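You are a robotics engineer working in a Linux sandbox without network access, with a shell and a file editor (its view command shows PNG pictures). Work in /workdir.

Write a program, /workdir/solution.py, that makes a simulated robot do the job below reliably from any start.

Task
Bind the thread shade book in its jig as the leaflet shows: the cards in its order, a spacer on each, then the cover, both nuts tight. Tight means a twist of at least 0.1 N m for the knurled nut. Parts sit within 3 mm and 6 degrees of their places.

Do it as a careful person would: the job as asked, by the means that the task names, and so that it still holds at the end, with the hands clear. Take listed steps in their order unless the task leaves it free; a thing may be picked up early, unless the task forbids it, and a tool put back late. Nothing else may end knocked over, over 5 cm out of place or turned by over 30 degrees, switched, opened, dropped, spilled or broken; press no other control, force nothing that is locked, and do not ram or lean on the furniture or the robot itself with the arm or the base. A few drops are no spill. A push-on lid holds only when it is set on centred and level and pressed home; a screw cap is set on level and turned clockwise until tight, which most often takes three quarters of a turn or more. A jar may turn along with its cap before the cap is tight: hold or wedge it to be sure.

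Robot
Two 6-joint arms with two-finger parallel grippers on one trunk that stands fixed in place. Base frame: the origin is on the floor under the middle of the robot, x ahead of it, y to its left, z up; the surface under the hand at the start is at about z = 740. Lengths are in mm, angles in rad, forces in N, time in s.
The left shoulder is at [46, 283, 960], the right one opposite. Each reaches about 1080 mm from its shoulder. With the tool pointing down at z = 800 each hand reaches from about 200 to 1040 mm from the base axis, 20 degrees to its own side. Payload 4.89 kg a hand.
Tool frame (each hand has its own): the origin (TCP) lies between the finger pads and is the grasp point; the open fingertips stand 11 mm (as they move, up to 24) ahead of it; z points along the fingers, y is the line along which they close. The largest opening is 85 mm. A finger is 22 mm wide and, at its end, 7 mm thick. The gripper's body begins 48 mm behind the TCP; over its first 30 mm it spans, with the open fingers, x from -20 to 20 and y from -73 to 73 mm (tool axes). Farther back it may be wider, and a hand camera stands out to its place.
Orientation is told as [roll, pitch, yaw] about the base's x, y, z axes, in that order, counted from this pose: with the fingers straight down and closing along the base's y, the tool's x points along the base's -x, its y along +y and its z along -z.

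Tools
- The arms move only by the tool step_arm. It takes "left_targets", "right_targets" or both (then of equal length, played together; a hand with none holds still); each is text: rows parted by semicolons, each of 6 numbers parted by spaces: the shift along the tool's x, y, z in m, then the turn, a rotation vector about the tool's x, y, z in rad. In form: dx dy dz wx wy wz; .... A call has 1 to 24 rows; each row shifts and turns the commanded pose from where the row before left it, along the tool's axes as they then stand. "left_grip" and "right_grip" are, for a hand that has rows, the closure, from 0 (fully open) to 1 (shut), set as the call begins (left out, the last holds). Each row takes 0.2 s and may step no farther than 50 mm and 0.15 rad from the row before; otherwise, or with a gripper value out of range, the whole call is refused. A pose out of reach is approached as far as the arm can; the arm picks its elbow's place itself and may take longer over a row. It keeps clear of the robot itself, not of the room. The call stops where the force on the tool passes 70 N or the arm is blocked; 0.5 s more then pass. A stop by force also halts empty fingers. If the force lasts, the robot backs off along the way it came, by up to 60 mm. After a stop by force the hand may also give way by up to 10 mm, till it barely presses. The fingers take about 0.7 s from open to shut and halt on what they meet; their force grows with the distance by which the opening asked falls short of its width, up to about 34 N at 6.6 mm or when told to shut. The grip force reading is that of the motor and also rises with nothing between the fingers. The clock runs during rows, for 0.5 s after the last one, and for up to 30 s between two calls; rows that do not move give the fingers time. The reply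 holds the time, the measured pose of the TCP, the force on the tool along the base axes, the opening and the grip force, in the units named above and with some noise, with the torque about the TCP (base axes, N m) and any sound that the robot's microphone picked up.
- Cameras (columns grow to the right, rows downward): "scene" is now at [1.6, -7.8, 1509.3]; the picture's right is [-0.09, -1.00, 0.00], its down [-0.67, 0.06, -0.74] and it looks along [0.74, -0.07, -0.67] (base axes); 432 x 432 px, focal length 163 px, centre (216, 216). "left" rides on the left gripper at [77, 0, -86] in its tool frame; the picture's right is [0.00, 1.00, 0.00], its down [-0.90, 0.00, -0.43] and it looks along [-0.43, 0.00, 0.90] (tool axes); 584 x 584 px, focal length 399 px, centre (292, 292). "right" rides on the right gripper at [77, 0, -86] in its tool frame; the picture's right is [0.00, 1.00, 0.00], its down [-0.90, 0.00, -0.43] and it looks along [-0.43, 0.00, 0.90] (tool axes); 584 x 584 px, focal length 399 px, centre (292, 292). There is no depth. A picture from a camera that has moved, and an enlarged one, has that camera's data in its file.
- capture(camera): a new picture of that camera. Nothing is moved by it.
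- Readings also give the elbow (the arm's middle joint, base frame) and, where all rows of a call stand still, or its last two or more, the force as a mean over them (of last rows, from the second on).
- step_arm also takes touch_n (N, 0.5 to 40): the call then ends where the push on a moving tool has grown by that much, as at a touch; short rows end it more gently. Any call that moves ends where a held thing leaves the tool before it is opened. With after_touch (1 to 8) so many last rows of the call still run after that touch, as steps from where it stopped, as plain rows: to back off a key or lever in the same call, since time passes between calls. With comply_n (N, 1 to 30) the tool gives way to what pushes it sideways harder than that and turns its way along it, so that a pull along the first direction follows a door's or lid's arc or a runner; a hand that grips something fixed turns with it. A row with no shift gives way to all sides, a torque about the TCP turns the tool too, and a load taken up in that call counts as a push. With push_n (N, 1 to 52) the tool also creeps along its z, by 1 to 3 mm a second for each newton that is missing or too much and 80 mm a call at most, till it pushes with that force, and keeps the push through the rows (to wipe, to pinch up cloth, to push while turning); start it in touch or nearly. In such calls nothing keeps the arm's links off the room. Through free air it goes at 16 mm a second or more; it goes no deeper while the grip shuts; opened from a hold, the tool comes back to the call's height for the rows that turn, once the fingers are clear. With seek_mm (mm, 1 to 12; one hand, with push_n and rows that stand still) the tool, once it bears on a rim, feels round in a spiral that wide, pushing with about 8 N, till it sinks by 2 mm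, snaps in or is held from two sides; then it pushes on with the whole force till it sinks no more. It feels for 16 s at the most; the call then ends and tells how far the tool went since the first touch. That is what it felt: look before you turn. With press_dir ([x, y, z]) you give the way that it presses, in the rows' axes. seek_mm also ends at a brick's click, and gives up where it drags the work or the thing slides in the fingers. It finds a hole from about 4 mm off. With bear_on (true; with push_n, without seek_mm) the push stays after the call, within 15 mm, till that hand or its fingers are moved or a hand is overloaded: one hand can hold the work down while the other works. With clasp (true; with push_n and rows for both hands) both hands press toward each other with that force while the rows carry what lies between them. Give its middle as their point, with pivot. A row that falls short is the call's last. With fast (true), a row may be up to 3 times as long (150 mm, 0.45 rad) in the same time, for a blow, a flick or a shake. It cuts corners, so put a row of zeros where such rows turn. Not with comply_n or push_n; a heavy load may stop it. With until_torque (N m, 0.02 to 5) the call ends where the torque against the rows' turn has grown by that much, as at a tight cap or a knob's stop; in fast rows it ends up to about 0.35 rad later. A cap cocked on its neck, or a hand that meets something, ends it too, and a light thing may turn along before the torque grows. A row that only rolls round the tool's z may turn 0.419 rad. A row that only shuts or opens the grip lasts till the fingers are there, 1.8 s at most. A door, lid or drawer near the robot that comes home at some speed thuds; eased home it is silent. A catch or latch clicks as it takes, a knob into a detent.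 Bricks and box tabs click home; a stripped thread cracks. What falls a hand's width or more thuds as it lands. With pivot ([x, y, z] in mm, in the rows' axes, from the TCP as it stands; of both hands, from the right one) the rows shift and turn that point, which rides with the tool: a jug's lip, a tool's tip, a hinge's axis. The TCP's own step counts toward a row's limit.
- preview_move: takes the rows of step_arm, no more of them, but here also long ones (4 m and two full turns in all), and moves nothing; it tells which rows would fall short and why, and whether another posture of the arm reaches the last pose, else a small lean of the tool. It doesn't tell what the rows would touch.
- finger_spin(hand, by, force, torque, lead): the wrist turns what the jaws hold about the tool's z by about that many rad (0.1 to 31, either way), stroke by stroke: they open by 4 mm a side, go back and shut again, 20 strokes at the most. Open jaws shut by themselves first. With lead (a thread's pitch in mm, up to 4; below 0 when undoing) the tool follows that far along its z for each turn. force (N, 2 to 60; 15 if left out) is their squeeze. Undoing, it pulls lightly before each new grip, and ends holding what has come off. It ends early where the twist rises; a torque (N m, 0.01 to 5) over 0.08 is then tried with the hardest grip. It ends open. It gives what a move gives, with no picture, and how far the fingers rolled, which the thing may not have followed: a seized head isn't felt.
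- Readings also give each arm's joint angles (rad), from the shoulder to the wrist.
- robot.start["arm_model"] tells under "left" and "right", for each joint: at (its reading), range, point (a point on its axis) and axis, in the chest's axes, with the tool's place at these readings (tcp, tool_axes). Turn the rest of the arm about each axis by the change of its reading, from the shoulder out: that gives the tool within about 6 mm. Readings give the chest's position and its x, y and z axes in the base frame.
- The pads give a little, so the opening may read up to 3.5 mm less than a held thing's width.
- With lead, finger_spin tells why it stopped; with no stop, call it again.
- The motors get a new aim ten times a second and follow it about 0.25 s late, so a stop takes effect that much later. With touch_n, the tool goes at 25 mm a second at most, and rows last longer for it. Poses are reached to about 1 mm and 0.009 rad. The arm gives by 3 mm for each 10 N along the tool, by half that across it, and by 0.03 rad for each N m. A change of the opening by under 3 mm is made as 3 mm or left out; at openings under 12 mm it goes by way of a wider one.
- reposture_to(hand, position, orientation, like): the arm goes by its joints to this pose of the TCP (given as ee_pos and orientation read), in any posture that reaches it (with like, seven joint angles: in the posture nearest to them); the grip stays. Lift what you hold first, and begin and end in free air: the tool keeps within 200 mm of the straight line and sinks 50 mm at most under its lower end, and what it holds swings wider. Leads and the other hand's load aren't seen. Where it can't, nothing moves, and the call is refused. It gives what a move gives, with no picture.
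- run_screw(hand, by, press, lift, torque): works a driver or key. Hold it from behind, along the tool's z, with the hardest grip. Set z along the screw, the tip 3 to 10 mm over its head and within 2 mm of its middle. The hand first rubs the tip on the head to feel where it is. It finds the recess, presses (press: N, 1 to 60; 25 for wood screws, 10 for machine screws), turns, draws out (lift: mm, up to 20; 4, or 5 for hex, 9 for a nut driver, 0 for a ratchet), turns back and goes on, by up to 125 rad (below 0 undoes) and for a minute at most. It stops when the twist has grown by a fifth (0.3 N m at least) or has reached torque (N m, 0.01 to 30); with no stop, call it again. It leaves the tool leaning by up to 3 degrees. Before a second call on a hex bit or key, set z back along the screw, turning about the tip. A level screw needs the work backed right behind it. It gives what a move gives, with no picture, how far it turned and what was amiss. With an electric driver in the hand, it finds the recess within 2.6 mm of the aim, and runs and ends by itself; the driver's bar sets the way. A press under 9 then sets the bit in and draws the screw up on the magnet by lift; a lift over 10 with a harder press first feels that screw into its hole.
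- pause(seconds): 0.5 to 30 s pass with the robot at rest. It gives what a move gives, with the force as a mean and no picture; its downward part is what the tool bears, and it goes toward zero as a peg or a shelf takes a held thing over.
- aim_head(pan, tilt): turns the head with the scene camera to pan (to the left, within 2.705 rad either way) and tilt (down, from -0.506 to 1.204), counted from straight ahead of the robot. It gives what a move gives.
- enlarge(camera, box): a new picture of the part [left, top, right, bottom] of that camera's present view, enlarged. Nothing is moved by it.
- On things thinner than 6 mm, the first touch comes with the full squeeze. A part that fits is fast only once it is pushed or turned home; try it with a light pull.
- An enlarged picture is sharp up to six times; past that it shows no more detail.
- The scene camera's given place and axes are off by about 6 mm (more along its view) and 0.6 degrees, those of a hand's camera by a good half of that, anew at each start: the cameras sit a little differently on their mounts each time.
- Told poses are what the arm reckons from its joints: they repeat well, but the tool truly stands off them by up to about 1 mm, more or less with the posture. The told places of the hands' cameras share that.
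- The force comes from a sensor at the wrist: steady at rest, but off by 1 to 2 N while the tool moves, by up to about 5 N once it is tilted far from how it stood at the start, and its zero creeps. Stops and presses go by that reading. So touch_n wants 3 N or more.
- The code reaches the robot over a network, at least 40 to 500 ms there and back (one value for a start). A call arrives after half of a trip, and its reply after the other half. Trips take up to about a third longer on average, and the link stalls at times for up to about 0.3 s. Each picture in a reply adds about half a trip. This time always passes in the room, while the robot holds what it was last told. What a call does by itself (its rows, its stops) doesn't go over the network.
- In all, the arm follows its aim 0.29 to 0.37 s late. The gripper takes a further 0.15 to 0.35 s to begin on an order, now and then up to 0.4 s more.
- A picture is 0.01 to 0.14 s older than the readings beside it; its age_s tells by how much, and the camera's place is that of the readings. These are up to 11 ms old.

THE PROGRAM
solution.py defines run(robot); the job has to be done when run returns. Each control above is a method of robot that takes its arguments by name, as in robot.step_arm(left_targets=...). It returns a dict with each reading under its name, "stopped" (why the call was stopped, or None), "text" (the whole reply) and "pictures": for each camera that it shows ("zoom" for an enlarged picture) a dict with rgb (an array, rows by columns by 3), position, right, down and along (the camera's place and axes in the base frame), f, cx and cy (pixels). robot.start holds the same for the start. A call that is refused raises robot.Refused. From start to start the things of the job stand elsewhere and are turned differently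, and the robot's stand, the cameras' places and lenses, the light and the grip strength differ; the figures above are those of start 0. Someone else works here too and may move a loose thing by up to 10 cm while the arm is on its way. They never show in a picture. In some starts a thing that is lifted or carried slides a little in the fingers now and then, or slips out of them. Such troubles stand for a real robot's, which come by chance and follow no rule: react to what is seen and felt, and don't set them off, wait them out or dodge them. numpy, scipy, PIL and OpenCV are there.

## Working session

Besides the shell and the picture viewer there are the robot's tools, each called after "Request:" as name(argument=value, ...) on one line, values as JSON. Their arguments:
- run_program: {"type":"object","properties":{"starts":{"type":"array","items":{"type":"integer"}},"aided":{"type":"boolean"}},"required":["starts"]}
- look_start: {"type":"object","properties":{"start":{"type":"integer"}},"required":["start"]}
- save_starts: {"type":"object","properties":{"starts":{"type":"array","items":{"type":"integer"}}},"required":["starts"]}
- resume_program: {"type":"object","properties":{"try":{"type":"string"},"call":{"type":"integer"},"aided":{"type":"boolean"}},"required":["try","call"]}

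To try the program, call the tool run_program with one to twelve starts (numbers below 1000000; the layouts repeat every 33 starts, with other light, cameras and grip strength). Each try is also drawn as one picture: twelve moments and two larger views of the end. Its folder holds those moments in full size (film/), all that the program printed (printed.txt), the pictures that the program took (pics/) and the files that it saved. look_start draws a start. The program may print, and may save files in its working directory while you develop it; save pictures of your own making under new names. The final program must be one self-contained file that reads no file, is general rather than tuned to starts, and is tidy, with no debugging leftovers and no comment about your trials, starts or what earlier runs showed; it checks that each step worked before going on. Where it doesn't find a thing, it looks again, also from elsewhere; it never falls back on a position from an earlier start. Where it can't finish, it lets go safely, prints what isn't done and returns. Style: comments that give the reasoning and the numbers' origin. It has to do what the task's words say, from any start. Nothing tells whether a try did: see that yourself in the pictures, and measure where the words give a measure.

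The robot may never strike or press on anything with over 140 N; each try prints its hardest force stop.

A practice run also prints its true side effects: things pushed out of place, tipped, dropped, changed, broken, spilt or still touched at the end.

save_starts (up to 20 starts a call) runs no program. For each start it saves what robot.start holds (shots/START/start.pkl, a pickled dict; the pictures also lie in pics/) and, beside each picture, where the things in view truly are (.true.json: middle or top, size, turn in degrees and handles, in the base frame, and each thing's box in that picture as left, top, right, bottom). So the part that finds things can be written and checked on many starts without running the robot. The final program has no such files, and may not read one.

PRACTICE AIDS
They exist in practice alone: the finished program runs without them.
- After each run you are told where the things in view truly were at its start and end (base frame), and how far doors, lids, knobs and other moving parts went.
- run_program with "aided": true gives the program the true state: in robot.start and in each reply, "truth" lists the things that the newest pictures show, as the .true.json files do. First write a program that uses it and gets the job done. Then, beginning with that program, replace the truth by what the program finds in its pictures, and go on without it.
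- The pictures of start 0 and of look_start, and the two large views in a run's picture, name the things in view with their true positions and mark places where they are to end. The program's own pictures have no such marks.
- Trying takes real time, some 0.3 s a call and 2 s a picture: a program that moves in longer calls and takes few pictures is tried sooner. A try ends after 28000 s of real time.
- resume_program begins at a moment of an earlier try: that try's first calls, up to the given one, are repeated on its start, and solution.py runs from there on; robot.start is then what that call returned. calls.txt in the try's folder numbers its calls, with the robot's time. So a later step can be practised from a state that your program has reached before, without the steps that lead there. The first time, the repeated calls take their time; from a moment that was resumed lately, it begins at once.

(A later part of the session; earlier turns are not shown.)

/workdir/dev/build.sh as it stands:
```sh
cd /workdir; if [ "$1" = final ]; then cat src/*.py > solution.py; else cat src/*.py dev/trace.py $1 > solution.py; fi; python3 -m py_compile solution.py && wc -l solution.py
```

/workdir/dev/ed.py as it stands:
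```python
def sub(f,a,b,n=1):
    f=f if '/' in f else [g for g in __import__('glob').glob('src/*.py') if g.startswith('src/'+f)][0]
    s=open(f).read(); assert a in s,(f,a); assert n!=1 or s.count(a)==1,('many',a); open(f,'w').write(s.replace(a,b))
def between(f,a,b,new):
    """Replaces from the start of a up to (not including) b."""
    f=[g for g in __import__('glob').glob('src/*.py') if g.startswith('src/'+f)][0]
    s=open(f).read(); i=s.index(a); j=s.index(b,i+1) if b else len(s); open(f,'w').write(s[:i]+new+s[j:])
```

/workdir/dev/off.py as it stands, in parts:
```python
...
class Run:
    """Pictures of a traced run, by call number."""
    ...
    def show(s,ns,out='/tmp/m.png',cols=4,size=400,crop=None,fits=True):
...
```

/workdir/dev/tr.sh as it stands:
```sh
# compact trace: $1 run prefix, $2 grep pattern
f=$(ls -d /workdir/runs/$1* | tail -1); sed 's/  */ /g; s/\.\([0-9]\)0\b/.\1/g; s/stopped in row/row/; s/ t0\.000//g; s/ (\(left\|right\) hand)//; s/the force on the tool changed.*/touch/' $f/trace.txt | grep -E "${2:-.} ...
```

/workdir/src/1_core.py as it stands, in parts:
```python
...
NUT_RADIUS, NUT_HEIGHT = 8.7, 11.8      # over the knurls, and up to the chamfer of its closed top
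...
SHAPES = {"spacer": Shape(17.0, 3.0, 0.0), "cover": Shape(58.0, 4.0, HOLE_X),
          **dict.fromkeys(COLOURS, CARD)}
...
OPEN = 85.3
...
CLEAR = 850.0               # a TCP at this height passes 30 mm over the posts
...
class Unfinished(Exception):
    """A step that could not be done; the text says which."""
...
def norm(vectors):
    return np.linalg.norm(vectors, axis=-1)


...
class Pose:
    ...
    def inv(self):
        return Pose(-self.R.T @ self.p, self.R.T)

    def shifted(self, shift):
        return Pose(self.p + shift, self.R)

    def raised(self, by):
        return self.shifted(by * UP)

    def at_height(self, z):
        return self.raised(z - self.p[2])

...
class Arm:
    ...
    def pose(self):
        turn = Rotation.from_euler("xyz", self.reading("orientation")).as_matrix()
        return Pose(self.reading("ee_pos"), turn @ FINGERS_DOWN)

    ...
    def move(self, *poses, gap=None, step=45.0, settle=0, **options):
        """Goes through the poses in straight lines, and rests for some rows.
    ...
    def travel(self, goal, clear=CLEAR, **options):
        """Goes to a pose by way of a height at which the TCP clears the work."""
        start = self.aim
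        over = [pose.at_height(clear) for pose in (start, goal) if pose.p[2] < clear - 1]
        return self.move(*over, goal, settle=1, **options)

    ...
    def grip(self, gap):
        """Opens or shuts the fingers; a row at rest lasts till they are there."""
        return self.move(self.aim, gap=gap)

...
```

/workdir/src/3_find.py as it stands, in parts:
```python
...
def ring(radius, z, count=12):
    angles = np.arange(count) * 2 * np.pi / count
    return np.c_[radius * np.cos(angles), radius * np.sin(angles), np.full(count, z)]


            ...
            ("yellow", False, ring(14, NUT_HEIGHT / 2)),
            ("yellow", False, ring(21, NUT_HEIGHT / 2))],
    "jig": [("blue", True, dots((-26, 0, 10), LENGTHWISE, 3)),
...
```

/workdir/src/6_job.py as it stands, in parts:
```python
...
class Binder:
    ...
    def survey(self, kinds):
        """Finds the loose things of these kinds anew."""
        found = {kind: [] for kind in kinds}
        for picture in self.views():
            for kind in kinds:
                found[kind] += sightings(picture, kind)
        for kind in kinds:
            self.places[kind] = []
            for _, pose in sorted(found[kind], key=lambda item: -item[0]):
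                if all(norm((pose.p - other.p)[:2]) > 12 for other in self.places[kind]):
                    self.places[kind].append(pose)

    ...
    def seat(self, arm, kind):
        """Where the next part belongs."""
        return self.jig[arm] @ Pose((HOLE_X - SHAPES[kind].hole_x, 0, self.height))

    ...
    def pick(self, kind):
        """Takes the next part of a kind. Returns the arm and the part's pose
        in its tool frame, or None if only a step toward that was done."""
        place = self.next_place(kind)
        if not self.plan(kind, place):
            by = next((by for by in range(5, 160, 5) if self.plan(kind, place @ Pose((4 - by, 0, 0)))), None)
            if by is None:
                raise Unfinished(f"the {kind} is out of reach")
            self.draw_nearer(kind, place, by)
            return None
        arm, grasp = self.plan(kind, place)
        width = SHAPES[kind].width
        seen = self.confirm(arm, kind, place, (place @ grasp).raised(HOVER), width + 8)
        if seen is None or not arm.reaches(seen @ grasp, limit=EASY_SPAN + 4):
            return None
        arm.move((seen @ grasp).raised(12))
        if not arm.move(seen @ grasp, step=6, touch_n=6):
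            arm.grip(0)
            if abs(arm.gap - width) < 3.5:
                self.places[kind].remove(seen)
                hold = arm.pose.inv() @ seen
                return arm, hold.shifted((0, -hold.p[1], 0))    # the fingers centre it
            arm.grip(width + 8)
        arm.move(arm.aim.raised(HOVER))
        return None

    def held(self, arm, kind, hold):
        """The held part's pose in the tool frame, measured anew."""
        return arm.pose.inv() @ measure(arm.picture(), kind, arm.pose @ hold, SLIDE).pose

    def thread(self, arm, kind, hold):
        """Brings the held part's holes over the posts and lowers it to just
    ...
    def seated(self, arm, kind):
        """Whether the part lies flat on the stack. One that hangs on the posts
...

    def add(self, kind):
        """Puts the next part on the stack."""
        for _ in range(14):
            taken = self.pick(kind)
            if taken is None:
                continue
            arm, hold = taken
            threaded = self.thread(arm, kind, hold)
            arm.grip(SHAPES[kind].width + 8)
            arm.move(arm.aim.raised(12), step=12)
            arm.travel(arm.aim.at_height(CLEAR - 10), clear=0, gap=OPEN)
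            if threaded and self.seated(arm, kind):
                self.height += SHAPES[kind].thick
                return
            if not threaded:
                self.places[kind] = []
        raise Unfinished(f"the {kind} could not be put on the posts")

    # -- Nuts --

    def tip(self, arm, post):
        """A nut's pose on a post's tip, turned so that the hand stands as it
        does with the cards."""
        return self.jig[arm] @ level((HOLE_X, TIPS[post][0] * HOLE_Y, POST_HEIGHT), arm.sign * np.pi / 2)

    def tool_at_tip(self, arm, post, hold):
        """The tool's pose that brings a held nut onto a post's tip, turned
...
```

```bash
cd /workdir && python3 - <<'E'
exec(open('dev/ed.py').read())
sub('3','''            ("yellow", False, ring(21, NUT_HEIGHT / 2))],''','''            ("yellow", False, ring(21, NUT_HEIGHT / 2)),
            ("blue", False, ring(15, NUT_HEIGHT / 2))],     # not one on the cover, or a printed one''')
sub('6','''                if all(norm((pose.p - other.p)[:2]) > 12 for other in self.places[kind]):''','''                known = self.places[kind] + ([self.seat(self.working, kind)] if kind in SHAPES else [])
                if all(norm((pose.p - other.p)[:2]) > 12 for other in known):''')
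sub('6','''        """Takes the next part of a kind. Returns the arm and the part's pose
        in its tool frame, or None if only a step toward that was done."""''','''        """Takes the next part of a kind. Returns the arm, the part's pose in
        its tool frame and where it lay, or None if only a step toward that was done."""''')
sub('6',"return arm, hold.shifted((0, -hold.p[1], 0))    # the fingers centre it","return arm, hold.shifted((0, -hold.p[1], 0)), seen      # the fingers centre it")
between('6','    def add(self','    # -- Nuts','''    def put_back(self, arm, kind, hold, place):
        """Lays a held part down where it came from, to be gripped anew."""
        tool = place @ self.held(arm, kind, hold).inv()
        arm.travel(tool.raised(15), step=30)
        arm.move(tool.raised(-3), step=5, touch_n=4)
        self.places[kind].append(place)

    def add(self, kind):
        """Puts the next part on the stack."""
        width = SHAPES[kind].width
        for _ in range(14):
            taken = self.pick(kind)
            if taken is None:
                continue
            arm, hold, place = taken
            refused = not self.thread(arm, kind, hold) and arm.gap > width - 4
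            if refused:
                self.put_back(arm, kind, hold, place)
            arm.grip(width + 8)
            arm.move(arm.aim.raised(12), step=12)
            if refused:
                continue
            # Even a part that slipped from the fingers may have dropped into place.
            arm.travel((self.seat(arm, kind) @ hold.inv()).at_height(CLEAR - 10), clear=CLEAR - 10, gap=OPEN)
            if self.seated(arm, kind):
                self.height += SHAPES[kind].thick
                return
        raise Unfinished(f"the {kind} could not be put on the posts")

''')
E
sh dev/build.sh
```

```text
1325 solution.py
```

Request:
run_program(starts=[34,41,54,48,40,36,56,61])

```text
start 34: the program ran to its end; ended at 988 s after 393 calls; force stops 0; side effects: none; picture: runs/018_start34/film.png
truly, at the start (base frame, mm): red shade card middle [946.0, -183.0, 761.0], turned -84.0 degrees; spine spacer middle [726.0, -429.0, 760.0], turned -79.0 degrees; yellow shade card middle [938.0, 318.0, 761.0], turned -74.0 degrees; spine spacer middle [775.0, -420.0, 760.0], turned -79.0 degrees; green shade card middle [852.0, -194.0, 761.0], turned -84.0 degrees; spine spacer middle [824.0, -411.0, 760.0], turned -79.0 degrees; blue shade card middle [755.0, 266.0, 761.0], turned -74.0 degrees; spine spacer middle [874.0, -402.0, 760.0], turned -79.0 degrees; purple shade card middle [1041.0, -173.0, 761.0], turned -84.0 degrees; spine spacer middle [923.0, -392.0, 760.0], turned -79.0 degrees; stitched cover middle [847.0, 292.0, 761.0], turned -74.0 degrees; knurled nut middle [664.0, 288.0, 746.0], turned 26.0 degrees; knurled nut middle [771.0, 11.0, 746.0], turned -40.0 degrees; spacer rest middle [824.0, -411.0, 749.0],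 turned -79.0 degrees; left card rest middle [847.0, 292.0, 749.0], turned -74.0 degrees; back board middle [861.0, 30.0, 770.0], turned -90.0 degrees
truly, at the end (base frame, mm): red shade card middle [862.0, 29.0, 755.0], turned -90.0 degrees; spine spacer middle [882.0, 29.0, 756.0], turned -90.0 degrees; yellow shade card middle [862.0, 29.0, 760.0], turned -90.0 degrees; green shade card middle [862.0, 29.0, 765.0], turned -90.0 degrees; blue shade card middle [862.0, 30.0, 770.0], turned -90.0 degrees; purple shade card middle [862.0, 29.0, 775.0], turned -90.0 degrees; spine spacer middle [881.0, 29.0, 776.0], turned -90.0 degrees; stitched cover middle [861.0, 29.0, 780.0], turned -90.0 degrees; spacer rest middle [824.0, -411.0, 749.0], turned -79.0 degrees; left card rest middle [847.0, 292.0, 749.0], turned -74.0 degrees
Not done: no nut could be tightened on the right post.

start 41: the program ran to its end; ended at 795 s after 314 calls; force stops 0; side effects: none; picture: runs/018_start41/film.png
truly, at the start (base frame, mm): red shade card middle [822.0, -73.0, 761.0], turned -99.0 degrees; spine spacer middle [751.0, -294.0, 760.0], turned -89.0 degrees; yellow shade card middle [1011.0, 309.0, 761.0], turned -95.0 degrees; spine spacer middle [801.0, -293.0, 760.0], turned -89.0 degrees; green shade card middle [728.0, -58.0, 761.0], turned -99.0 degrees; spine spacer middle [851.0, -292.0, 760.0], turned -89.0 degrees; blue shade card middle [821.0, 324.0, 761.0], turned -95.0 degrees; spine spacer middle [901.0, -291.0, 760.0], turned -89.0 degrees; purple shade card middle [916.0, -87.0, 761.0], turned -99.0 degrees; spine spacer middle [951.0, -290.0, 760.0], turned -89.0 degrees; stitched cover middle [916.0, 317.0, 761.0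], turned -95.0 degrees; knurled nut middle [967.0, 573.0, 746.0], turned 132.0 degrees; knurled nut middle [861.0, 507.0, 746.0], turned 171.0 degrees; spacer rest middle [851.0, -292.0, 749.0], turned -89.0 degrees; right card rest middle [822.0, -73.0, 749.0], turned -99.0 degrees; left card rest middle [916.0, 317.0, 749.0], turned -95.0 degrees
truly, at the end (base frame, mm): yellow shade card middle [862.0, 130.0, 760.0], turned -90.0 degrees; purple shade card middle [862.0, 130.0, 775.0], turned -90.0 degrees; spine spacer middle [882.0, 130.0, 776.0], turned -90.0 degrees; stitched cover middle [861.0, 129.0, 779.0], turned -90.0 degrees; knurled nut middle [882.0, 80.0, 788.0], turned 68.0 degrees; knurled nut middle [882.0, 180.0, 788.0], turned 119.0 degrees; spacer rest middle [851.0, -292.0, 749.0], turned -89.0 degrees; left card rest middle [916.0, 317.0, 749.0], turned -95.0 degrees

start 54: the program ran to its end; ended at 794 s after 294 calls; force stops 0; side effects: none; picture: runs/018_start54/film.png
truly, at the start (base frame, mm): red shade card middle [836.0, -86.0, 761.0], turned -93.0 degrees; spine spacer middle [728.0, -371.0, 760.0], turned -79.0 degrees; yellow shade card middle [944.0, 288.0, 761.0], turned -85.0 degrees; spine spacer middle [777.0, -361.0, 760.0], turned -79.0 degrees; green shade card middle [741.0, -82.0, 761.0], turned -93.0 degrees; spine spacer middle [826.0, -351.0, 760.0], turned -79.0 degrees; blue shade card middle [755.0, 270.0, 761.0], turned -85.0 degrees; spine spacer middle [875.0, -341.0, 760.0], turned -79.0 degrees; purple shade card middle [931.0, -91.0, 761.0], turned -93.0 degrees; spine spacer middle [924.0, -331.0, 760.0], turned -79.0 degrees; stitched cover middle [850.0, 279.0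, 761.0], turned -85.0 degrees; knurled nut middle [1088.0, 296.0, 746.0], turned 52.0 degrees; knurled nut middle [828.0, 406.0, 746.0], turned -77.0 degrees; left card rest middle [850.0, 279.0, 749.0], turned -85.0 degrees; back board middle [861.0, 80.0, 770.0], turned -90.0 degrees; spacer rest middle [826.0, -351.0, 749.0], turned -79.0 degrees
truly, at the end (base frame, mm): red shade card middle [862.0, 79.0, 755.0], turned -90.0 degrees; yellow shade card middle [862.0, 79.0, 760.0], turned -89.0 degrees; purple shade card middle [861.0, 79.0, 775.0], turned -90.0 degrees; spine spacer middle [882.0, 79.0, 776.0], turned -90.0 degrees; stitched cover middle [862.0, 79.0, 779.0], turned -90.0 degrees; knurled nut middle [882.0, 30.0, 788.0], turned -69.0 degrees; knurled nut middle [882.0, 130.0, 788.0], turned 19.0 degrees; spacer rest middle [826.0, -351.0, 749.0], turned -79.0 degrees; left card rest middle [850.0, 279.0, 749.0], turned -85.0 degrees

start 48: the program ran to its end; ended at 956 s after 328 calls; force stops 0; side effects: none; picture: runs/018_start48/film.png
truly, at the start (base frame, mm): red shade card middle [777.0, -217.0, 761.0], turned -86.0 degrees; spine spacer middle [662.0, -479.0, 760.0], turned -66.0 degrees; yellow shade card middle [900.0, 155.0, 761.0], turned -89.0 degrees; spine spacer middle [708.0, -459.0, 760.0], turned -66.0 degrees; green shade card middle [682.0, -223.0, 761.0], turned -86.0 degrees; spine spacer middle [754.0, -439.0, 760.0], turned -66.0 degrees; blue shade card middle [710.0, 152.0, 761.0], turned -89.0 degrees; spine spacer middle [800.0, -419.0, 760.0], turned -66.0 degrees; purple shade card middle [871.0, -211.0, 761.0], turned -86.0 degrees; spine spacer middle [845.0, -399.0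, 760.0], turned -66.0 degrees; stitched cover middle [805.0, 153.0, 761.0], turned -89.0 degrees; knurled nut middle [1032.0, 156.0, 746.0], turned 60.0 degrees; knurled nut middle [706.0, 333.0, 746.0], turned 68.0 degrees; left card rest middle [805.0, 153.0, 749.0], turned -89.0 degrees; spacer rest middle [754.0, -439.0, 749.0], turned -66.0 degrees; back board middle [811.0, -20.0, 770.0], turned -90.0 degrees
truly, at the end (base frame, mm): yellow shade card middle [810.0, -20.0, 760.0], turned -90.0 degrees; purple shade card middle [811.0, -20.0, 775.0], turned -90.0 degrees; stitched cover middle [811.0, -20.0, 779.0], turned -90.0 degrees; knurled nut middle [831.0, 30.0, 788.0], turned -11.0 degrees; knurled nut middle [831.0, -70.0, 788.0], turned 20.0 degrees; spacer rest middle [754.0, -439.0, 749.0], turned -66.0 degrees; right card rest middle [777.0, -217.0, 749.0], turned -86.0 degrees
Not done: the left nut is not tight.

start 40: the program ran to its end; ended at 932 s after 326 calls; force stops 0; side effects: none; picture: runs/018_start40/film.png
truly, at the start (base frame, mm): red shade card middle [908.0, -220.0, 761.0], turned -91.0 degrees; spine spacer middle [858.0, -478.0, 760.0], turned -61.0 degrees; yellow shade card middle [918.0, 171.0, 761.0], turned -87.0 degrees; spine spacer middle [902.0, -454.0, 760.0], turned -61.0 degrees; green shade card middle [813.0, -218.0, 761.0], turned -91.0 degrees; spine spacer middle [946.0, -430.0, 760.0], turned -61.0 degrees; blue shade card middle [728.0, 161.0, 761.0], turned -87.0 degrees; spine spacer middle [990.0, -406.0, 760.0], turned -61.0 degrees; purple shade card middle [1003.0, -221.0, 761.0], turned -91.0 degrees; spine spacer middle [1034.0, -382.0, 760.0], turned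 -61.0 degrees; stitched cover middle [823.0, 166.0, 761.0], turned -87.0 degrees; left card rest middle [823.0, 166.0, 749.0], turned -87.0 degrees; back board middle [811.0, -20.0, 770.0], turned -90.0 degrees
truly, at the end (base frame, mm): red shade card middle [811.0, -20.0, 755.0], turned -90.0 degrees; yellow shade card middle [811.0, -20.0, 760.0], turned -89.0 degrees; green shade card middle [811.0, -20.0, 765.0], turned -89.0 degrees; purple shade card middle [811.0, -21.0, 775.0], turned -89.0 degrees; spine spacer middle [831.0, -21.0, 776.0], turned -90.0 degrees; stitched cover middle [811.0, -21.0, 779.0], turned -90.0 degrees; knurled nut middle [831.0, 30.0, 788.0], turned -51.0 degrees; knurled nut middle [832.0, -70.0, 788.0], turned -37.0 degrees; spacer rest middle [946.0, -430.0, 749.0], turned -61.0 degrees

start 36: the program ran to its end; ended at 1038 s after 309 calls; force stops 0; side effects: none; picture: runs/018_start36/film.png
truly, at the start (base frame, mm): red shade card middle [866.0, -52.0, 761.0], turned -85.0 degrees; spine spacer middle [844.0, -265.0, 760.0], turned -90.0 degrees; yellow shade card middle [859.0, 331.0, 761.0], turned -94.0 degrees; spine spacer middle [894.0, -265.0, 760.0], turned -90.0 degrees; green shade card middle [771.0, -60.0, 761.0], turned -85.0 degrees; spine spacer middle [944.0, -264.0, 760.0], turned -90.0 degrees; blue shade card middle [669.0, 345.0, 761.0], turned -94.0 degrees; spine spacer middle [994.0, -264.0, 760.0], turned -90.0 degrees; purple shade card middle [960.0, -44.0, 761.0], turned -85.0 degrees; spine spacer middle [1044.0, -264.0, 760.0], turned -90.0 degrees; stitched cover middle [764.0, 338.0, 761.0], turned -94.0 degrees; knurled nut middle [942.0, 333.0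, 746.0], turned -65.0 degrees; knurled nut middle [808.0, 574.0, 746.0], turned 16.0 degrees; left card rest middle [764.0, 338.0, 749.0], turned -94.0 degrees; back board middle [811.0, 130.0, 770.0], turned -90.0 degrees
truly, at the end (base frame, mm): red shade card middle [811.0, 129.0, 755.0], turned -91.0 degrees; yellow shade card middle [812.0, 130.0, 760.0], turned -90.0 degrees; spine spacer middle [831.0, 130.0, 761.0], turned -91.0 degrees; green shade card middle [811.0, 130.0, 765.0], turned -91.0 degrees; blue shade card middle [811.0, 129.0, 770.0], turned -90.0 degrees; purple shade card middle [811.0, 130.0, 775.0], turned -91.0 degrees; spine spacer middle [831.0, 129.0, 776.0], turned -91.0 degrees; stitched cover middle [810.0, 129.0, 779.0], turned -91.0 degrees; knurled nut middle [832.0, 179.0, 788.0], turned -144.0 degrees; left card rest middle [764.0, 338.0, 749.0], turned -94.0 degrees

start 56: the program ran to its end; ended at 811 s after 299 calls; force stops 0; side effects: none; picture: runs/018_start56/film.png
truly, at the start (base frame, mm): red shade card middle [889.0, -27.0, 761.0], turned -82.0 degrees; spine spacer middle [710.0, -293.0, 760.0], turned -69.0 degrees; yellow shade card middle [902.0, 366.0, 761.0], turned -94.0 degrees; spine spacer middle [757.0, -276.0, 760.0], turned -69.0 degrees; green shade card middle [795.0, -40.0, 761.0], turned -82.0 degrees; spine spacer middle [803.0, -258.0, 760.0], turned -69.0 degrees; blue shade card middle [713.0, 378.0, 761.0], turned -94.0 degrees; spine spacer middle [850.0, -240.0, 760.0], turned -69.0 degrees; purple shade card middle [984.0, -14.0, 761.0], turned -82.0 degrees; spine spacer middle [897.0, -223.0, 760.0], turned -69.0 degrees; stitched cover middle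 [807.0, 372.0, 761.0], turned -94.0 degrees; knurled nut middle [925.0, 520.0, 746.0], turned -133.0 degrees; knurled nut middle [894.0, 201.0, 746.0], turned -78.0 degrees; left card rest middle [807.0, 372.0, 749.0], turned -94.0 degrees; spacer rest middle [803.0, -258.0, 749.0], turned -69.0 degrees; back board middle [811.0, 180.0, 770.0], turned -90.0 degrees
truly, at the end (base frame, mm): red shade card middle [811.0, 179.0, 755.0], turned -90.0 degrees; yellow shade card middle [812.0, 180.0, 760.0], turned -90.0 degrees; green shade card middle [811.0, 179.0, 765.0], turned -90.0 degrees; purple shade card middle [811.0, 180.0, 775.0], turned -89.0 degrees; stitched cover middle [812.0, 179.0, 779.0], turned -90.0 degrees; knurled nut middle [832.0, 129.0, 788.0], turned 149.0 degrees; knurled nut middle [832.0, 229.0, 788.0], turned -167.0 degrees; left card rest middle [807.0, 372.0, 749.0], turned -94.0 degrees; spacer rest middle [803.0, -258.0, 749.0], turned -69.0 degrees

start 61: the program ran to its end; ended at 728 s after 397 calls; force stops 0; side effects: none; picture: runs/018_start61/film.png
truly, at the start (base frame, mm): red shade card middle [828.0, -79.0, 761.0], turned -98.0 degrees; spine spacer middle [825.0, -295.0, 760.0], turned -79.0 degrees; yellow shade card middle [981.0, 381.0, 761.0], turned -76.0 degrees; spine spacer middle [874.0, -286.0, 760.0], turned -79.0 degrees; green shade card middle [734.0, -66.0, 761.0], turned -98.0 degrees; spine spacer middle [923.0, -276.0, 760.0], turned -79.0 degrees; blue shade card middle [797.0, 334.0, 761.0], turned -76.0 degrees; spine spacer middle [972.0, -266.0, 760.0], turned -79.0 degrees; purple shade card middle [922.0, -92.0, 761.0], turned -98.0 degrees; spine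 spacer middle [1021.0, -256.0, 760.0], turned -79.0 degrees; stitched cover middle [889.0, 358.0, 761.0], turned -76.0 degrees; knurled nut middle [692.0, 435.0, 746.0], turned 66.0 degrees; knurled nut middle [828.0, 548.0, 746.0], turned -89.0 degrees; spacer rest middle [923.0, -276.0, 749.0], turned -79.0 degrees; right card rest middle [828.0, -79.0, 749.0], turned -98.0 degrees; left card rest middle [889.0, 358.0, 749.0], turned -76.0 degrees
truly, at the end (base frame, mm): red shade card middle [812.0, 129.0, 755.0], turned -90.0 degrees; yellow shade card middle [812.0, 130.0, 760.0], turned -90.0 degrees; green shade card middle [811.0, 129.0, 767.0], turned -91.0 degrees; spine spacer middle [831.0, 129.0, 764.0], turned -90.0 degrees; blue shade card middle [797.0, 334.0, 761.0], turned -76.0 degrees; spine spacer middle [972.0, -266.0, 760.0], turned -79.0 degrees; purple shade card middle [922.0, -92.0, 761.0], turned -98.0 degrees; spine spacer middle [1021.0, -256.0, 760.0], turned -79.0 degrees; stitched cover middle [889.0, 358.0, 761.0], turned -76.0 degrees; left card rest middle [889.0, 358.0, 749.0], turned -76.0 degrees
Not done: the green could not be put on the posts.
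```

```bash
cd /workdir; for s in 34 41 54 48 40 36 56 61; do echo "== $s"; sh dev/tr.sh 018_start$s 'SHORT|False|< pick None|< pick_nut None|< confirm None|> survey|> put_back|> draw|left the|sound|heard|< read|nut_height None' 130 | cut -c1-130; done
```

```text
== 34
[6 10] < read_leaflet (red,yellow,green,blue,purple)
[27 58] > survey (spacer,cover,red,yellow,green,blue,purple,nut)
[184 364] > draw_nearer purple <1041.5,-177.3,759.0 y0.088> 95
[190 382] < pick None
[286 727] < nut_height None
[287 730] < tighten False
[287 730] > survey (nut)
[308 781] SHORT R <881.5,-39.2,791.0 y-1.765 t2.942> <883.2,-39.4,806.5 y-1.764 t2.941> 770.39 clock: 780.8 left_ee_pos: [599.1, 4
[310 784] < pick_nut None
[310 784] > survey (nut)
[331 835] SHORT R <882.0,-31.7,791.1 y-1.765 t2.942> <883.1,-31.9,806.7 y-1.769 t2.940> 773.75 clock: 835.4 left_ee_pos: [599.3, 4
[333 838] < pick_nut None
[333 838] > survey (nut)
[353 887] < pick_nut None
[353 887] > survey (nut)
[372 933] < pick_nut None
[372 933] > survey (nut)
[391 982] < pick_nut None
== 41
[6 9] < read_leaflet (red,yellow,green,blue,purple)
[27 50] > survey (spacer,cover,red,yellow,green,blue,purple,nut)
[78 144] > draw_nearer yellow <1010.2,310.2,759.0 y-0.093> 55
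[78 144] > draw_nearer cover <917.0,318.5,759.0 y-0.087> 33.44
[78 144] > draw_nearer blue <822.5,326.9,759.0 y-0.087> 10.56
[85 159] < pick None
[85 159] > draw_nearer yellow <1010.2,310.2,759.0 y-0.093> 55
[85 159] > draw_nearer cover <917.0,318.5,759.0 y-0.087> 33.44
[91 169] < pick None
[91 169] > draw_nearer yellow <1010.2,310.2,759.0 y-0.093> 55
[97 179] < pick None
== 54
[6 9] < read_leaflet (red,yellow,green,blue,purple)
[27 52] > survey (spacer,cover,red,yellow,green,blue,purple,nut)
== 48
[6 10] < read_leaflet (red,yellow,green,blue,purple)
[37 88] > survey (spacer,cover,red,yellow,green,blue,purple,nut)
[177 361] < confirm None
[177 361] < pick None
[177 361] > survey (spacer)
[325 949] < nut_height None
[326 951] < tighten False
== 40
[6 10] < read_leaflet (red,yellow,green,blue,purple)
[37 82] > survey (spacer,cover,red,yellow,green,blue,purple,nut)
[174 333] > draw_nearer spacer <989.5,-404.9,759.0 y0.501> 40
[181 352] < pick None
[196 377] > draw_nearer purple <1004.1,-222.0,759.0 y-0.018> 35
[202 390] < pick None
[219 419] > draw_nearer spacer <1032.4,-380.3,759.0 y0.504> 85
[225 436] < pick None
== 36
[6 10] < read_leaflet (red,yellow,green,blue,purple)
[27 59] > survey (spacer,cover,red,yellow,green,blue,purple,nut)
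[158 312] > draw_nearer spacer <994.4,-267.6,759.0 y-0.014> 30
[165 329] < pick None
[181 356] > draw_nearer purple <960.9,-47.0,759.0 y0.069> 30
[187 371] < pick None
[204 399] > draw_nearer spacer <1044.5,-268.3,759.0 y-0.014> 80
[210 416] < pick None
== 56
[6 9] < read_leaflet (red,yellow,green,blue,purple)
[27 52] > survey (spacer,cover,red,yellow,green,blue,purple,nut)
[171 295] > draw_nearer purple <982.1,-14.5,759.0 y0.136> 40
[177 309] < pick None
== 61
[6 10] < read_leaflet (red,yellow,green,blue,purple)
[27 58] > survey (spacer,cover,red,yellow,green,blue,purple,nut)
[124 252] < seated False
[130 266] < pick None
[135 273] < pick None
[137 274] < confirm None
[137 274] < pick None
[137 274] > survey (spacer)
[190 382] < seated False
[206 408] < seated False
[220 427] < seated False
[235 454] < seated False
[250 479] < seated False
[267 508] < seated False
[285 539] < seated False
[300 565] < seated False
[314 586] < seated False
[329 610] < seated False
[346 640] < seated False
[364 669] < seated False
[378 688] < seated False
[395 721] < seated False
```

```bash
cd /workdir && sh dev/tr.sh 018_start34 . 170 | awk -F'[][ ]' '$2>=244 && $2<=312' | grep -v 'finger_spin\|measure pic29\|measure pic30[0-3]' | cut -c1-175; python3 - <<'E'
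exec(open('dev/off.py').read())
R=Run('018_start34'); ns=[n for n in R.by if 250<n<310]; print(ns)
R.show(ns[:10],cols=5,size=360,crop=(142,150,442,450))
E
```

```text
[244 481] step_arm l (770.8,11.6,767.7) F (0.0,-0.3,0.7) gap 16.7 
[244 481] < pick_nut (L,<-0.2,0.0,27.5 y-0.002 t3.138>)
[244 481] > set_nut L <-0.2,0.0,27.5 y-0.002 t3.138> left post
[246 486] measure pic246 nut <881.0,78.7,814.6 y1.568 t0.002> sh 1.0 d [-0.9 -0.1 -0.1] [0. 0. 0.]
[251 494] step_arm l (880.9,79.4,814.0) F (-0.1,1.2,0.7) gap 16.7 
[252 498] step_arm l (880.5,79.8,813.9) F (-0.6,0.1,5.1) gap 16.7 
[252 498] < set_nut True
[254 502] > tighten left post 4.8
[255 504] > nut_height L left post 4.8
[256 504] measure pic256 nut <880.8,78.9,787.4 y1.571> sh 0.94 d [-0.1 -0.1 -0.5] [0. 0. 0.]
[256 504] < nut_height 4.34
[257 506] step_arm l (880.6,79.4,814.4) F (-0.5,-0.5,1.0) gap 25.6 
[258 574] {hand:left by:31.0 lead:0.8 torque:0.16} (fingers rolled: 20.246,strokes: 7)
[260 638] {hand:left by:30.02 lead:0.8 torque:0.16} (fingers rolled: 15.708,strokes: 6)
[265 679] {hand:left by:14.31 lead:0.8 torque:0.16} (fingers rolled: 2.548,strokes: 4,stopped: the twist at the wrist rose to the torque asked for)
[266 680] > nut_height L left post 0
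[267 680] measure pic267 nut <881.5,79.6,781.3 y1.571> sh 1.0 d [ 0.6 -0.8 -1.7] [0. 0. 0.]
[267 680] < nut_height -1.69
[267 680] < tighten True
[267 680] < fasten None
[267 680] > fasten right post
[267 680] > pick_nut right post
[270 688] measure pic270 nut <664.6,288.9,740.3 y-0.050> sh 1.0 d [ 1.9 -1.3 0.3] [0. 0. 0.]
[270 688] > plan_nut pic270 <664.6,288.9,740.3 y-0.050> right post
[270 688] < plan_nut (L,<664.6,288.9,740.3 y0.000>,<2.5,0.0,29.1 y-0.000 t2.942>)
[272 696] step_arm l (667.3,288.5,769.5) F (0.7,-0.7,0.7) gap 25.6 
[273 698] step_arm l (667.2,288.4,769.5) F (0.4,-0.8,1.1) gap 16.7 
[273 698] < pick_nut (L,<-3.3,0.0,29.1 y0.001 t2.942>)
[273 698] > set_nut L <-3.3,0.0,29.1 y0.001 t2.942> right post
[275 703] measure pic275 nut <881.8,-20.4,814.5 y1.975 t0.001> sh 0.91 d [ 0.5 -0.8 -0.2] [0. 0. 0.]
[280 712] step_arm l (879.0,-19.1,819.0) F (-0.3,-1.9,1.2) gap 16.7 STOP row 5: touch
[281 716] step_arm l (879.0,-20.2,819.0) F (-0.4,-1.7,5.0) gap 16.7 
[281 716] < set_nut True
[283 719] > tighten right post 4.8
[285 727] > nut_height R right post 4.8
[286 727] measure pic286 nut <884.2,-21.3,792.8 y-1.590> sh 0.71 d [1.2 4.1 5.3] [0. 0. 0.]
[286 727] < nut_height None
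[287 730] < tighten False
[287 730] > pick_nut right post
[287 730] > survey (nut)
[303 766] < survey None {spacer:() cover:() red:() yellow:() green:() blue:() purple:() nut:(<891.1,-28.5,740.0 y-0.050>)}
[307 778] measure pic307 nut <882.0,-36.8,739.9 y-0.050> sh 0.62 d [-8.7 -8.7 -0.1] [0. 0. 0.]
[307 778] > plan_nut pic307 <882.0,-36.8,739.9 y-0.050> right post
[307 778] < plan_nut (R,<882.0,-36.8,739.9 y-1.765>,<2.5,0.0,29.1 y-0.000 t2.942>)
[308 781] SHORT R <881.5,-39.2,791.0 y-1.765 t2.942> <883.2,-39.4,806.5 y-1.764 t2.941> 770.39 clock: 780.8 left_ee_pos: [599.1, 469.9, 1000.6] left_orientation: [0.0, 0.
[309 782] step_arm r (883.2,-39.4,806.8) F (-1.4,0.2,4.2) gap 25.6 STOP row 3: touch
[310 784] < pick_nut None
[310 784] > pick_nut right post
[310 784] > survey (nut)
[256, 267, 270, 275, 286, 289, 291, 294, 298, 300, 303, 307]
```

View /tmp/m.png

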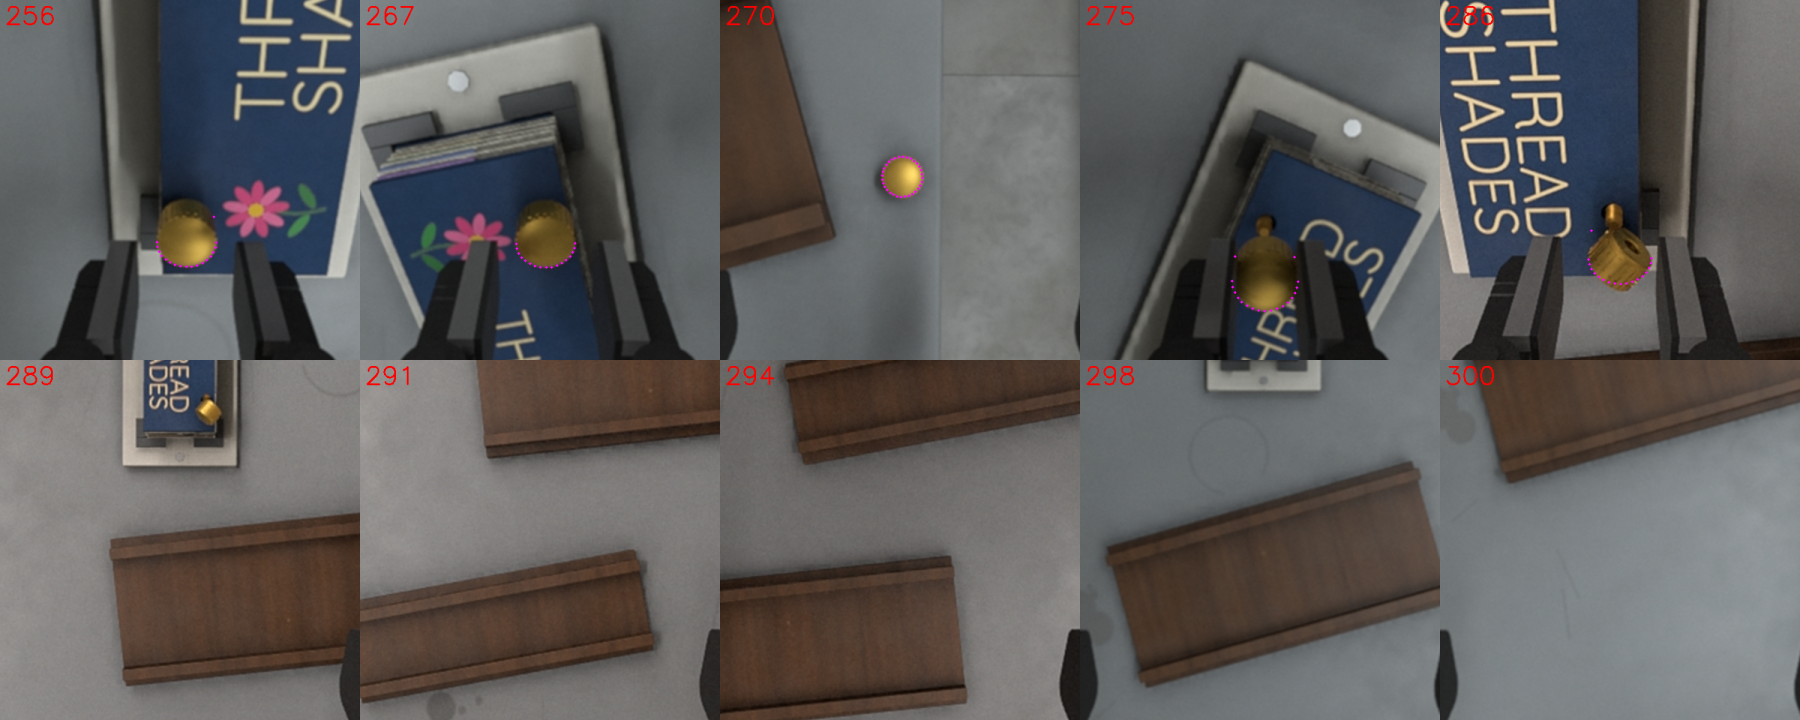

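```bash
cd /workdir && sh dev/tr.sh 018_start48 . 170 | awk -F'[][ ]' '($2>=172 && $2<=177) || ($2>=195&&$2<=200) || $2>=308' | grep -v 'finger_spin' | cut -c1-200;  sh dev/tr.sh 018_start48 '< survey' 700; sh dev/tr.sh 018_start61 . 170 | awk -F'[][ ]' '($2>=105 && $2<=137)' | cut -c1-150; python3 - <<'E'
exec(open('dev/off.py').read())
R=Run('018_start48'); R.show([177,325],'/tmp/a.png',cols=2,size=450)
R=Run('018_start61'); ns=[n for n in R.by if 108<n<138]; print(ns); R.show(ns[:6],'/tmp/b.png',cols=6,size=450)
a,b=cv2.imread('/tmp/a.png'),cv2.imread('/tmp/b.png'); c=np.hstack([a,b]); cv2.imwrite('/tmp/m.png',np.vstack([c[:,:1800],np.pad(c[:,1800:],((0,0),(0,3600-c.shape[1]),(0,0)))]))
E
```

```text
[173 352] > seated L blue
[174 352] measure pic174 blue <810.5,-19.7,767.2 y-0.011 t0.005> sh 0.9 d [-0.8 -0.6 -1.1] [ 4. -3. -5.]
[174 352] < seated True
[174 352] < add None
[174 352] > add spacer
[174 352] > pick spacer
[174 352] > confirm R spacer <769.6,-46.1,740.0 y-0.005> <769.5,-56.1,820.9 y-1.575 t3.142> 25.0
[177 361] measure pic177 spacer <771.5,-36.9,770.6 y-0.011 t0.208> sh 0.46 d [ 1.9 9.2 30.6] [208. -3. -7.]
[177 361] < confirm None
[177 361] < pick None
[177 361] > pick spacer
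[177 361] > survey (spacer)
[197 413] measure pic197 spacer <800.4,-418.6,759.6 y0.409 t0.010> sh 0.98 d [ 0.5 -1.6 0.6] [7. 7. 7.]
[197 413] < confirm <800.4,-418.6,759.0 y0.409>
[199 417] step_arm r (804.5,-427.6,780.2) F (0.3,-0.6,0.4) gap 25.2 
[200 418] step_arm r (804.4,-427.6,780.1) F (0.3,-0.4,0.6) gap 16.8 
[200 418] < pick (R,<9.9,0.0,21.1 y-1.568 t3.138>,<800.4,-418.6,759.0 y0.409>)
[200 418] > thread R spacer <9.9,0.0,21.1 y-1.568 t3.138>
[308 763] measure pic308 nut <832.0,-70.0,786.3 y-1.572> sh 1.0 d [ 0. -0. -0.8] [0. 0. 0.]
[308 763] < nut_height 4.02
[309 766] step_arm r (832.5,-70.4,813.3) F (0.2,-0.3,0.4) gap 25.6 
[310 828] {hand:right by:31.0 lead:0.8 torque:0.16} (fingers rolled: 16.581,strokes: 6)
[315 896] {hand:right by:31.0 lead:0.8 torque:0.16} (fingers rolled: 15.708,strokes: 6)
[320 940] {hand:right by:17.98 lead:0.8 torque:0.16} (fingers rolled: 5.62,strokes: 4,stopped: the twist at the wrist rose to the torque asked for)
[321 941] > nut_height R right post 0
[322 941] measure pic322 nut <831.8,-69.9,780.5 y-1.572> sh 1.0 d [-0.1 -0.2 -1.8] [0. 0. 0.]
[322 941] < nut_height -1.76
[322 941] < tighten True
[322 941] < fasten None
[322 941] > tighten left post 0
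[324 949] > nut_height L left post 0
[325 949] measure pic325 nut <830.6,29.4,783.1 y1.559> sh 1.0 d [0.7 2.4 0.9] [0. 0. 0.]
[325 949] < nut_height None
[326 951] < tighten False
[328 956] end
[53 138] < survey None {spacer:(<845.1,-397.6,759.0 y0.406>,<800.3,-418.9,759.0 y0.405>,<753.6,-437.1,759.0 y0.401>,<662.9,-475.7,759.0 y0.386>,<706.8,-457.9,759.0 y0.410>,<769.6,-46.1,740.0 y-0.005>) cover:(<805.1,155.2,759.0 y0.008>) red:(<778.5,-217.6,759.0 y0.061>) yellow:(<900.3,156.1,759.0 y0.006>) green:(<683.6,-223.1,759.0 y0.061>) blue:(<710.4,155.0,759.0 y0.006>) purple:(<872.0,-210.6,759.0 y0.058>) nut:(<1033.0,156.8,740.0 y-0.050>,<707.0,335.6,740.0 y-0.050>,<1089.4,-264.1,740.0 y-0.050>,<1105.4,-153.1,740.0 y-0.050>)}
[193 402] < survey None {spacer:(<846.8,-398.7,759.0 y0.406>,<799.3,-417.3,759.0 y0.402>) cover:(<805.1,155.2,759.0 y0.008>) red:() yellow:() green:() blue:() purple:(<872.0,-210.6,759.0 y0.058>) nut:(<1033.0,156.8,740.0 y-0.050>,<707.0,335.6,740.0 y-0.050>,<1089.4,-264.1,740.0 y-0.050>,<1105.4,-153.1,740.0 y-0.050>)}
[106 220] > seated L yellow
[107 220] measure pic107 yellow <810.6,129.9,758.0 y-0.005 t0.008> sh 0.9 d [-0. 0.4 -0.8] [6. 5. 2.]
[107 220] < seated True
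[107 220] < add None
[107 220] > add spacer
[107 220] > pick spacer
[107 220] > confirm R spacer <873.2,-285.4,759.0 y0.192> <876.7,-303.6,842.2 y-1.379 t2.793> 25.0
[110 227] measure pic110 spacer <874.1,-285.3,758.2 y0.192 t0.016> sh 0.89 d [ 0.9 -0.1 -0.8] [-3. 16. 0.]
[110 227] < confirm <874.1,-285.3,759.0 y0.192>
[112 230] step_arm r (877.1,-303.0,782.6) F (0.5,1.1,0.0) gap 24.8 
[113 232] step_arm r (877.1,-303.0,782.8) F (0.1,1.0,0.2) gap 16.8 
[113 232] < pick (R,<8.8,0.0,28.5 y-1.572 t2.796>,<874.1,-285.3,759.0 y0.192>)
[113 232] > thread R spacer <8.8,0.0,28.5 y-1.572 t2.796>
[115 236] measure pic115 spacer <831.6,128.9,804.2 y-0.014 t0.026> sh 0.98 d [ 0.5 0.2 -0.6] [ -4. -23. -3.]
[117 240] step_arm r (831.7,110.6,804.7) F (0.0,1.1,1.9) gap 16.8 STOP row 5: touch
[118 240] measure pic118 spacer <831.2,128.3,780.0 y-0.015 t0.012> sh 0.89 d [-0.7 -0.6 -0.4] [11. -2. -0.]
[119 245] step_arm r (832.0,110.8,803.4) F (0.1,3.7,0.3) gap 16.8 
[120 246] step_arm r (832.2,110.9,791.3) F (0.7,1.5,0.6) gap 16.8 
[120 246] < thread True
[123 252] > seated R spacer
[124 252] measure pic124 spacer <831.3,130.1,762.1 y-0.003 t0.085> sh 0.92 d [-0.6 1.4 1.3] [-84. 9. 9.]
[124 252] < seated False
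[124 252] > pick spacer
[124 252] > confirm L spacer <831.3,130.1,762.1 y-0.003 t0.085> <831.5,141.8,842.1 y1.567 t3.057> 25.0
[127 260] measure pic127 spacer <831.0,130.0,758.9 y-0.006 t0.021> sh 0.8 d [-0.3 0.1 -3.3] [69. 5. -2.]
[127 260] < confirm <831.0,130.0,759.0 y-0.006>
[129 264] step_arm l (831.8,140.1,786.2) F (-0.2,-0.5,1.5) gap 25.2 STOP row 2: touch
[130 266] < pick None
[130 266] > pick spacer
[130 266] > confirm L spacer <831.0,130.0,759.0 y-0.006> <831.1,140.0,839.9 y1.564 t3.142> 25.0
[132 267] measure pic132 spacer <831.2,131.9,761.1 y-0.007 t0.063> sh 0.74 d [0.1 1.9 2.1] [ 39. -50. -2.]
[132 267] < confirm <831.2,131.9,761.1 y-0.007 t0.063>
[134 271] step_arm l (829.8,141.6,787.0) F (-0.8,0.4,1.9) gap 25.2 STOP row 2: touch
[135 273] < pick None
[135 273] > pick spacer
[135 273] > confirm L spacer <831.2,131.9,761.1 y-0.007 t0.063> <830.2,141.1,842.4 y1.562 t3.078> 25.0
[137 274] measure pic137 spacer <831.3,127.6,775.7 y-0.002 t0.175> sh 0.58 d [ 0.9 -3.7 14.7] [-211. 16. 14.]
[137 274] < confirm None
[137 274] < pick None
[137 274] > pick spacer
[137 274] > survey (spacer)
[110, 115, 118, 124, 127, 132, 137]
```

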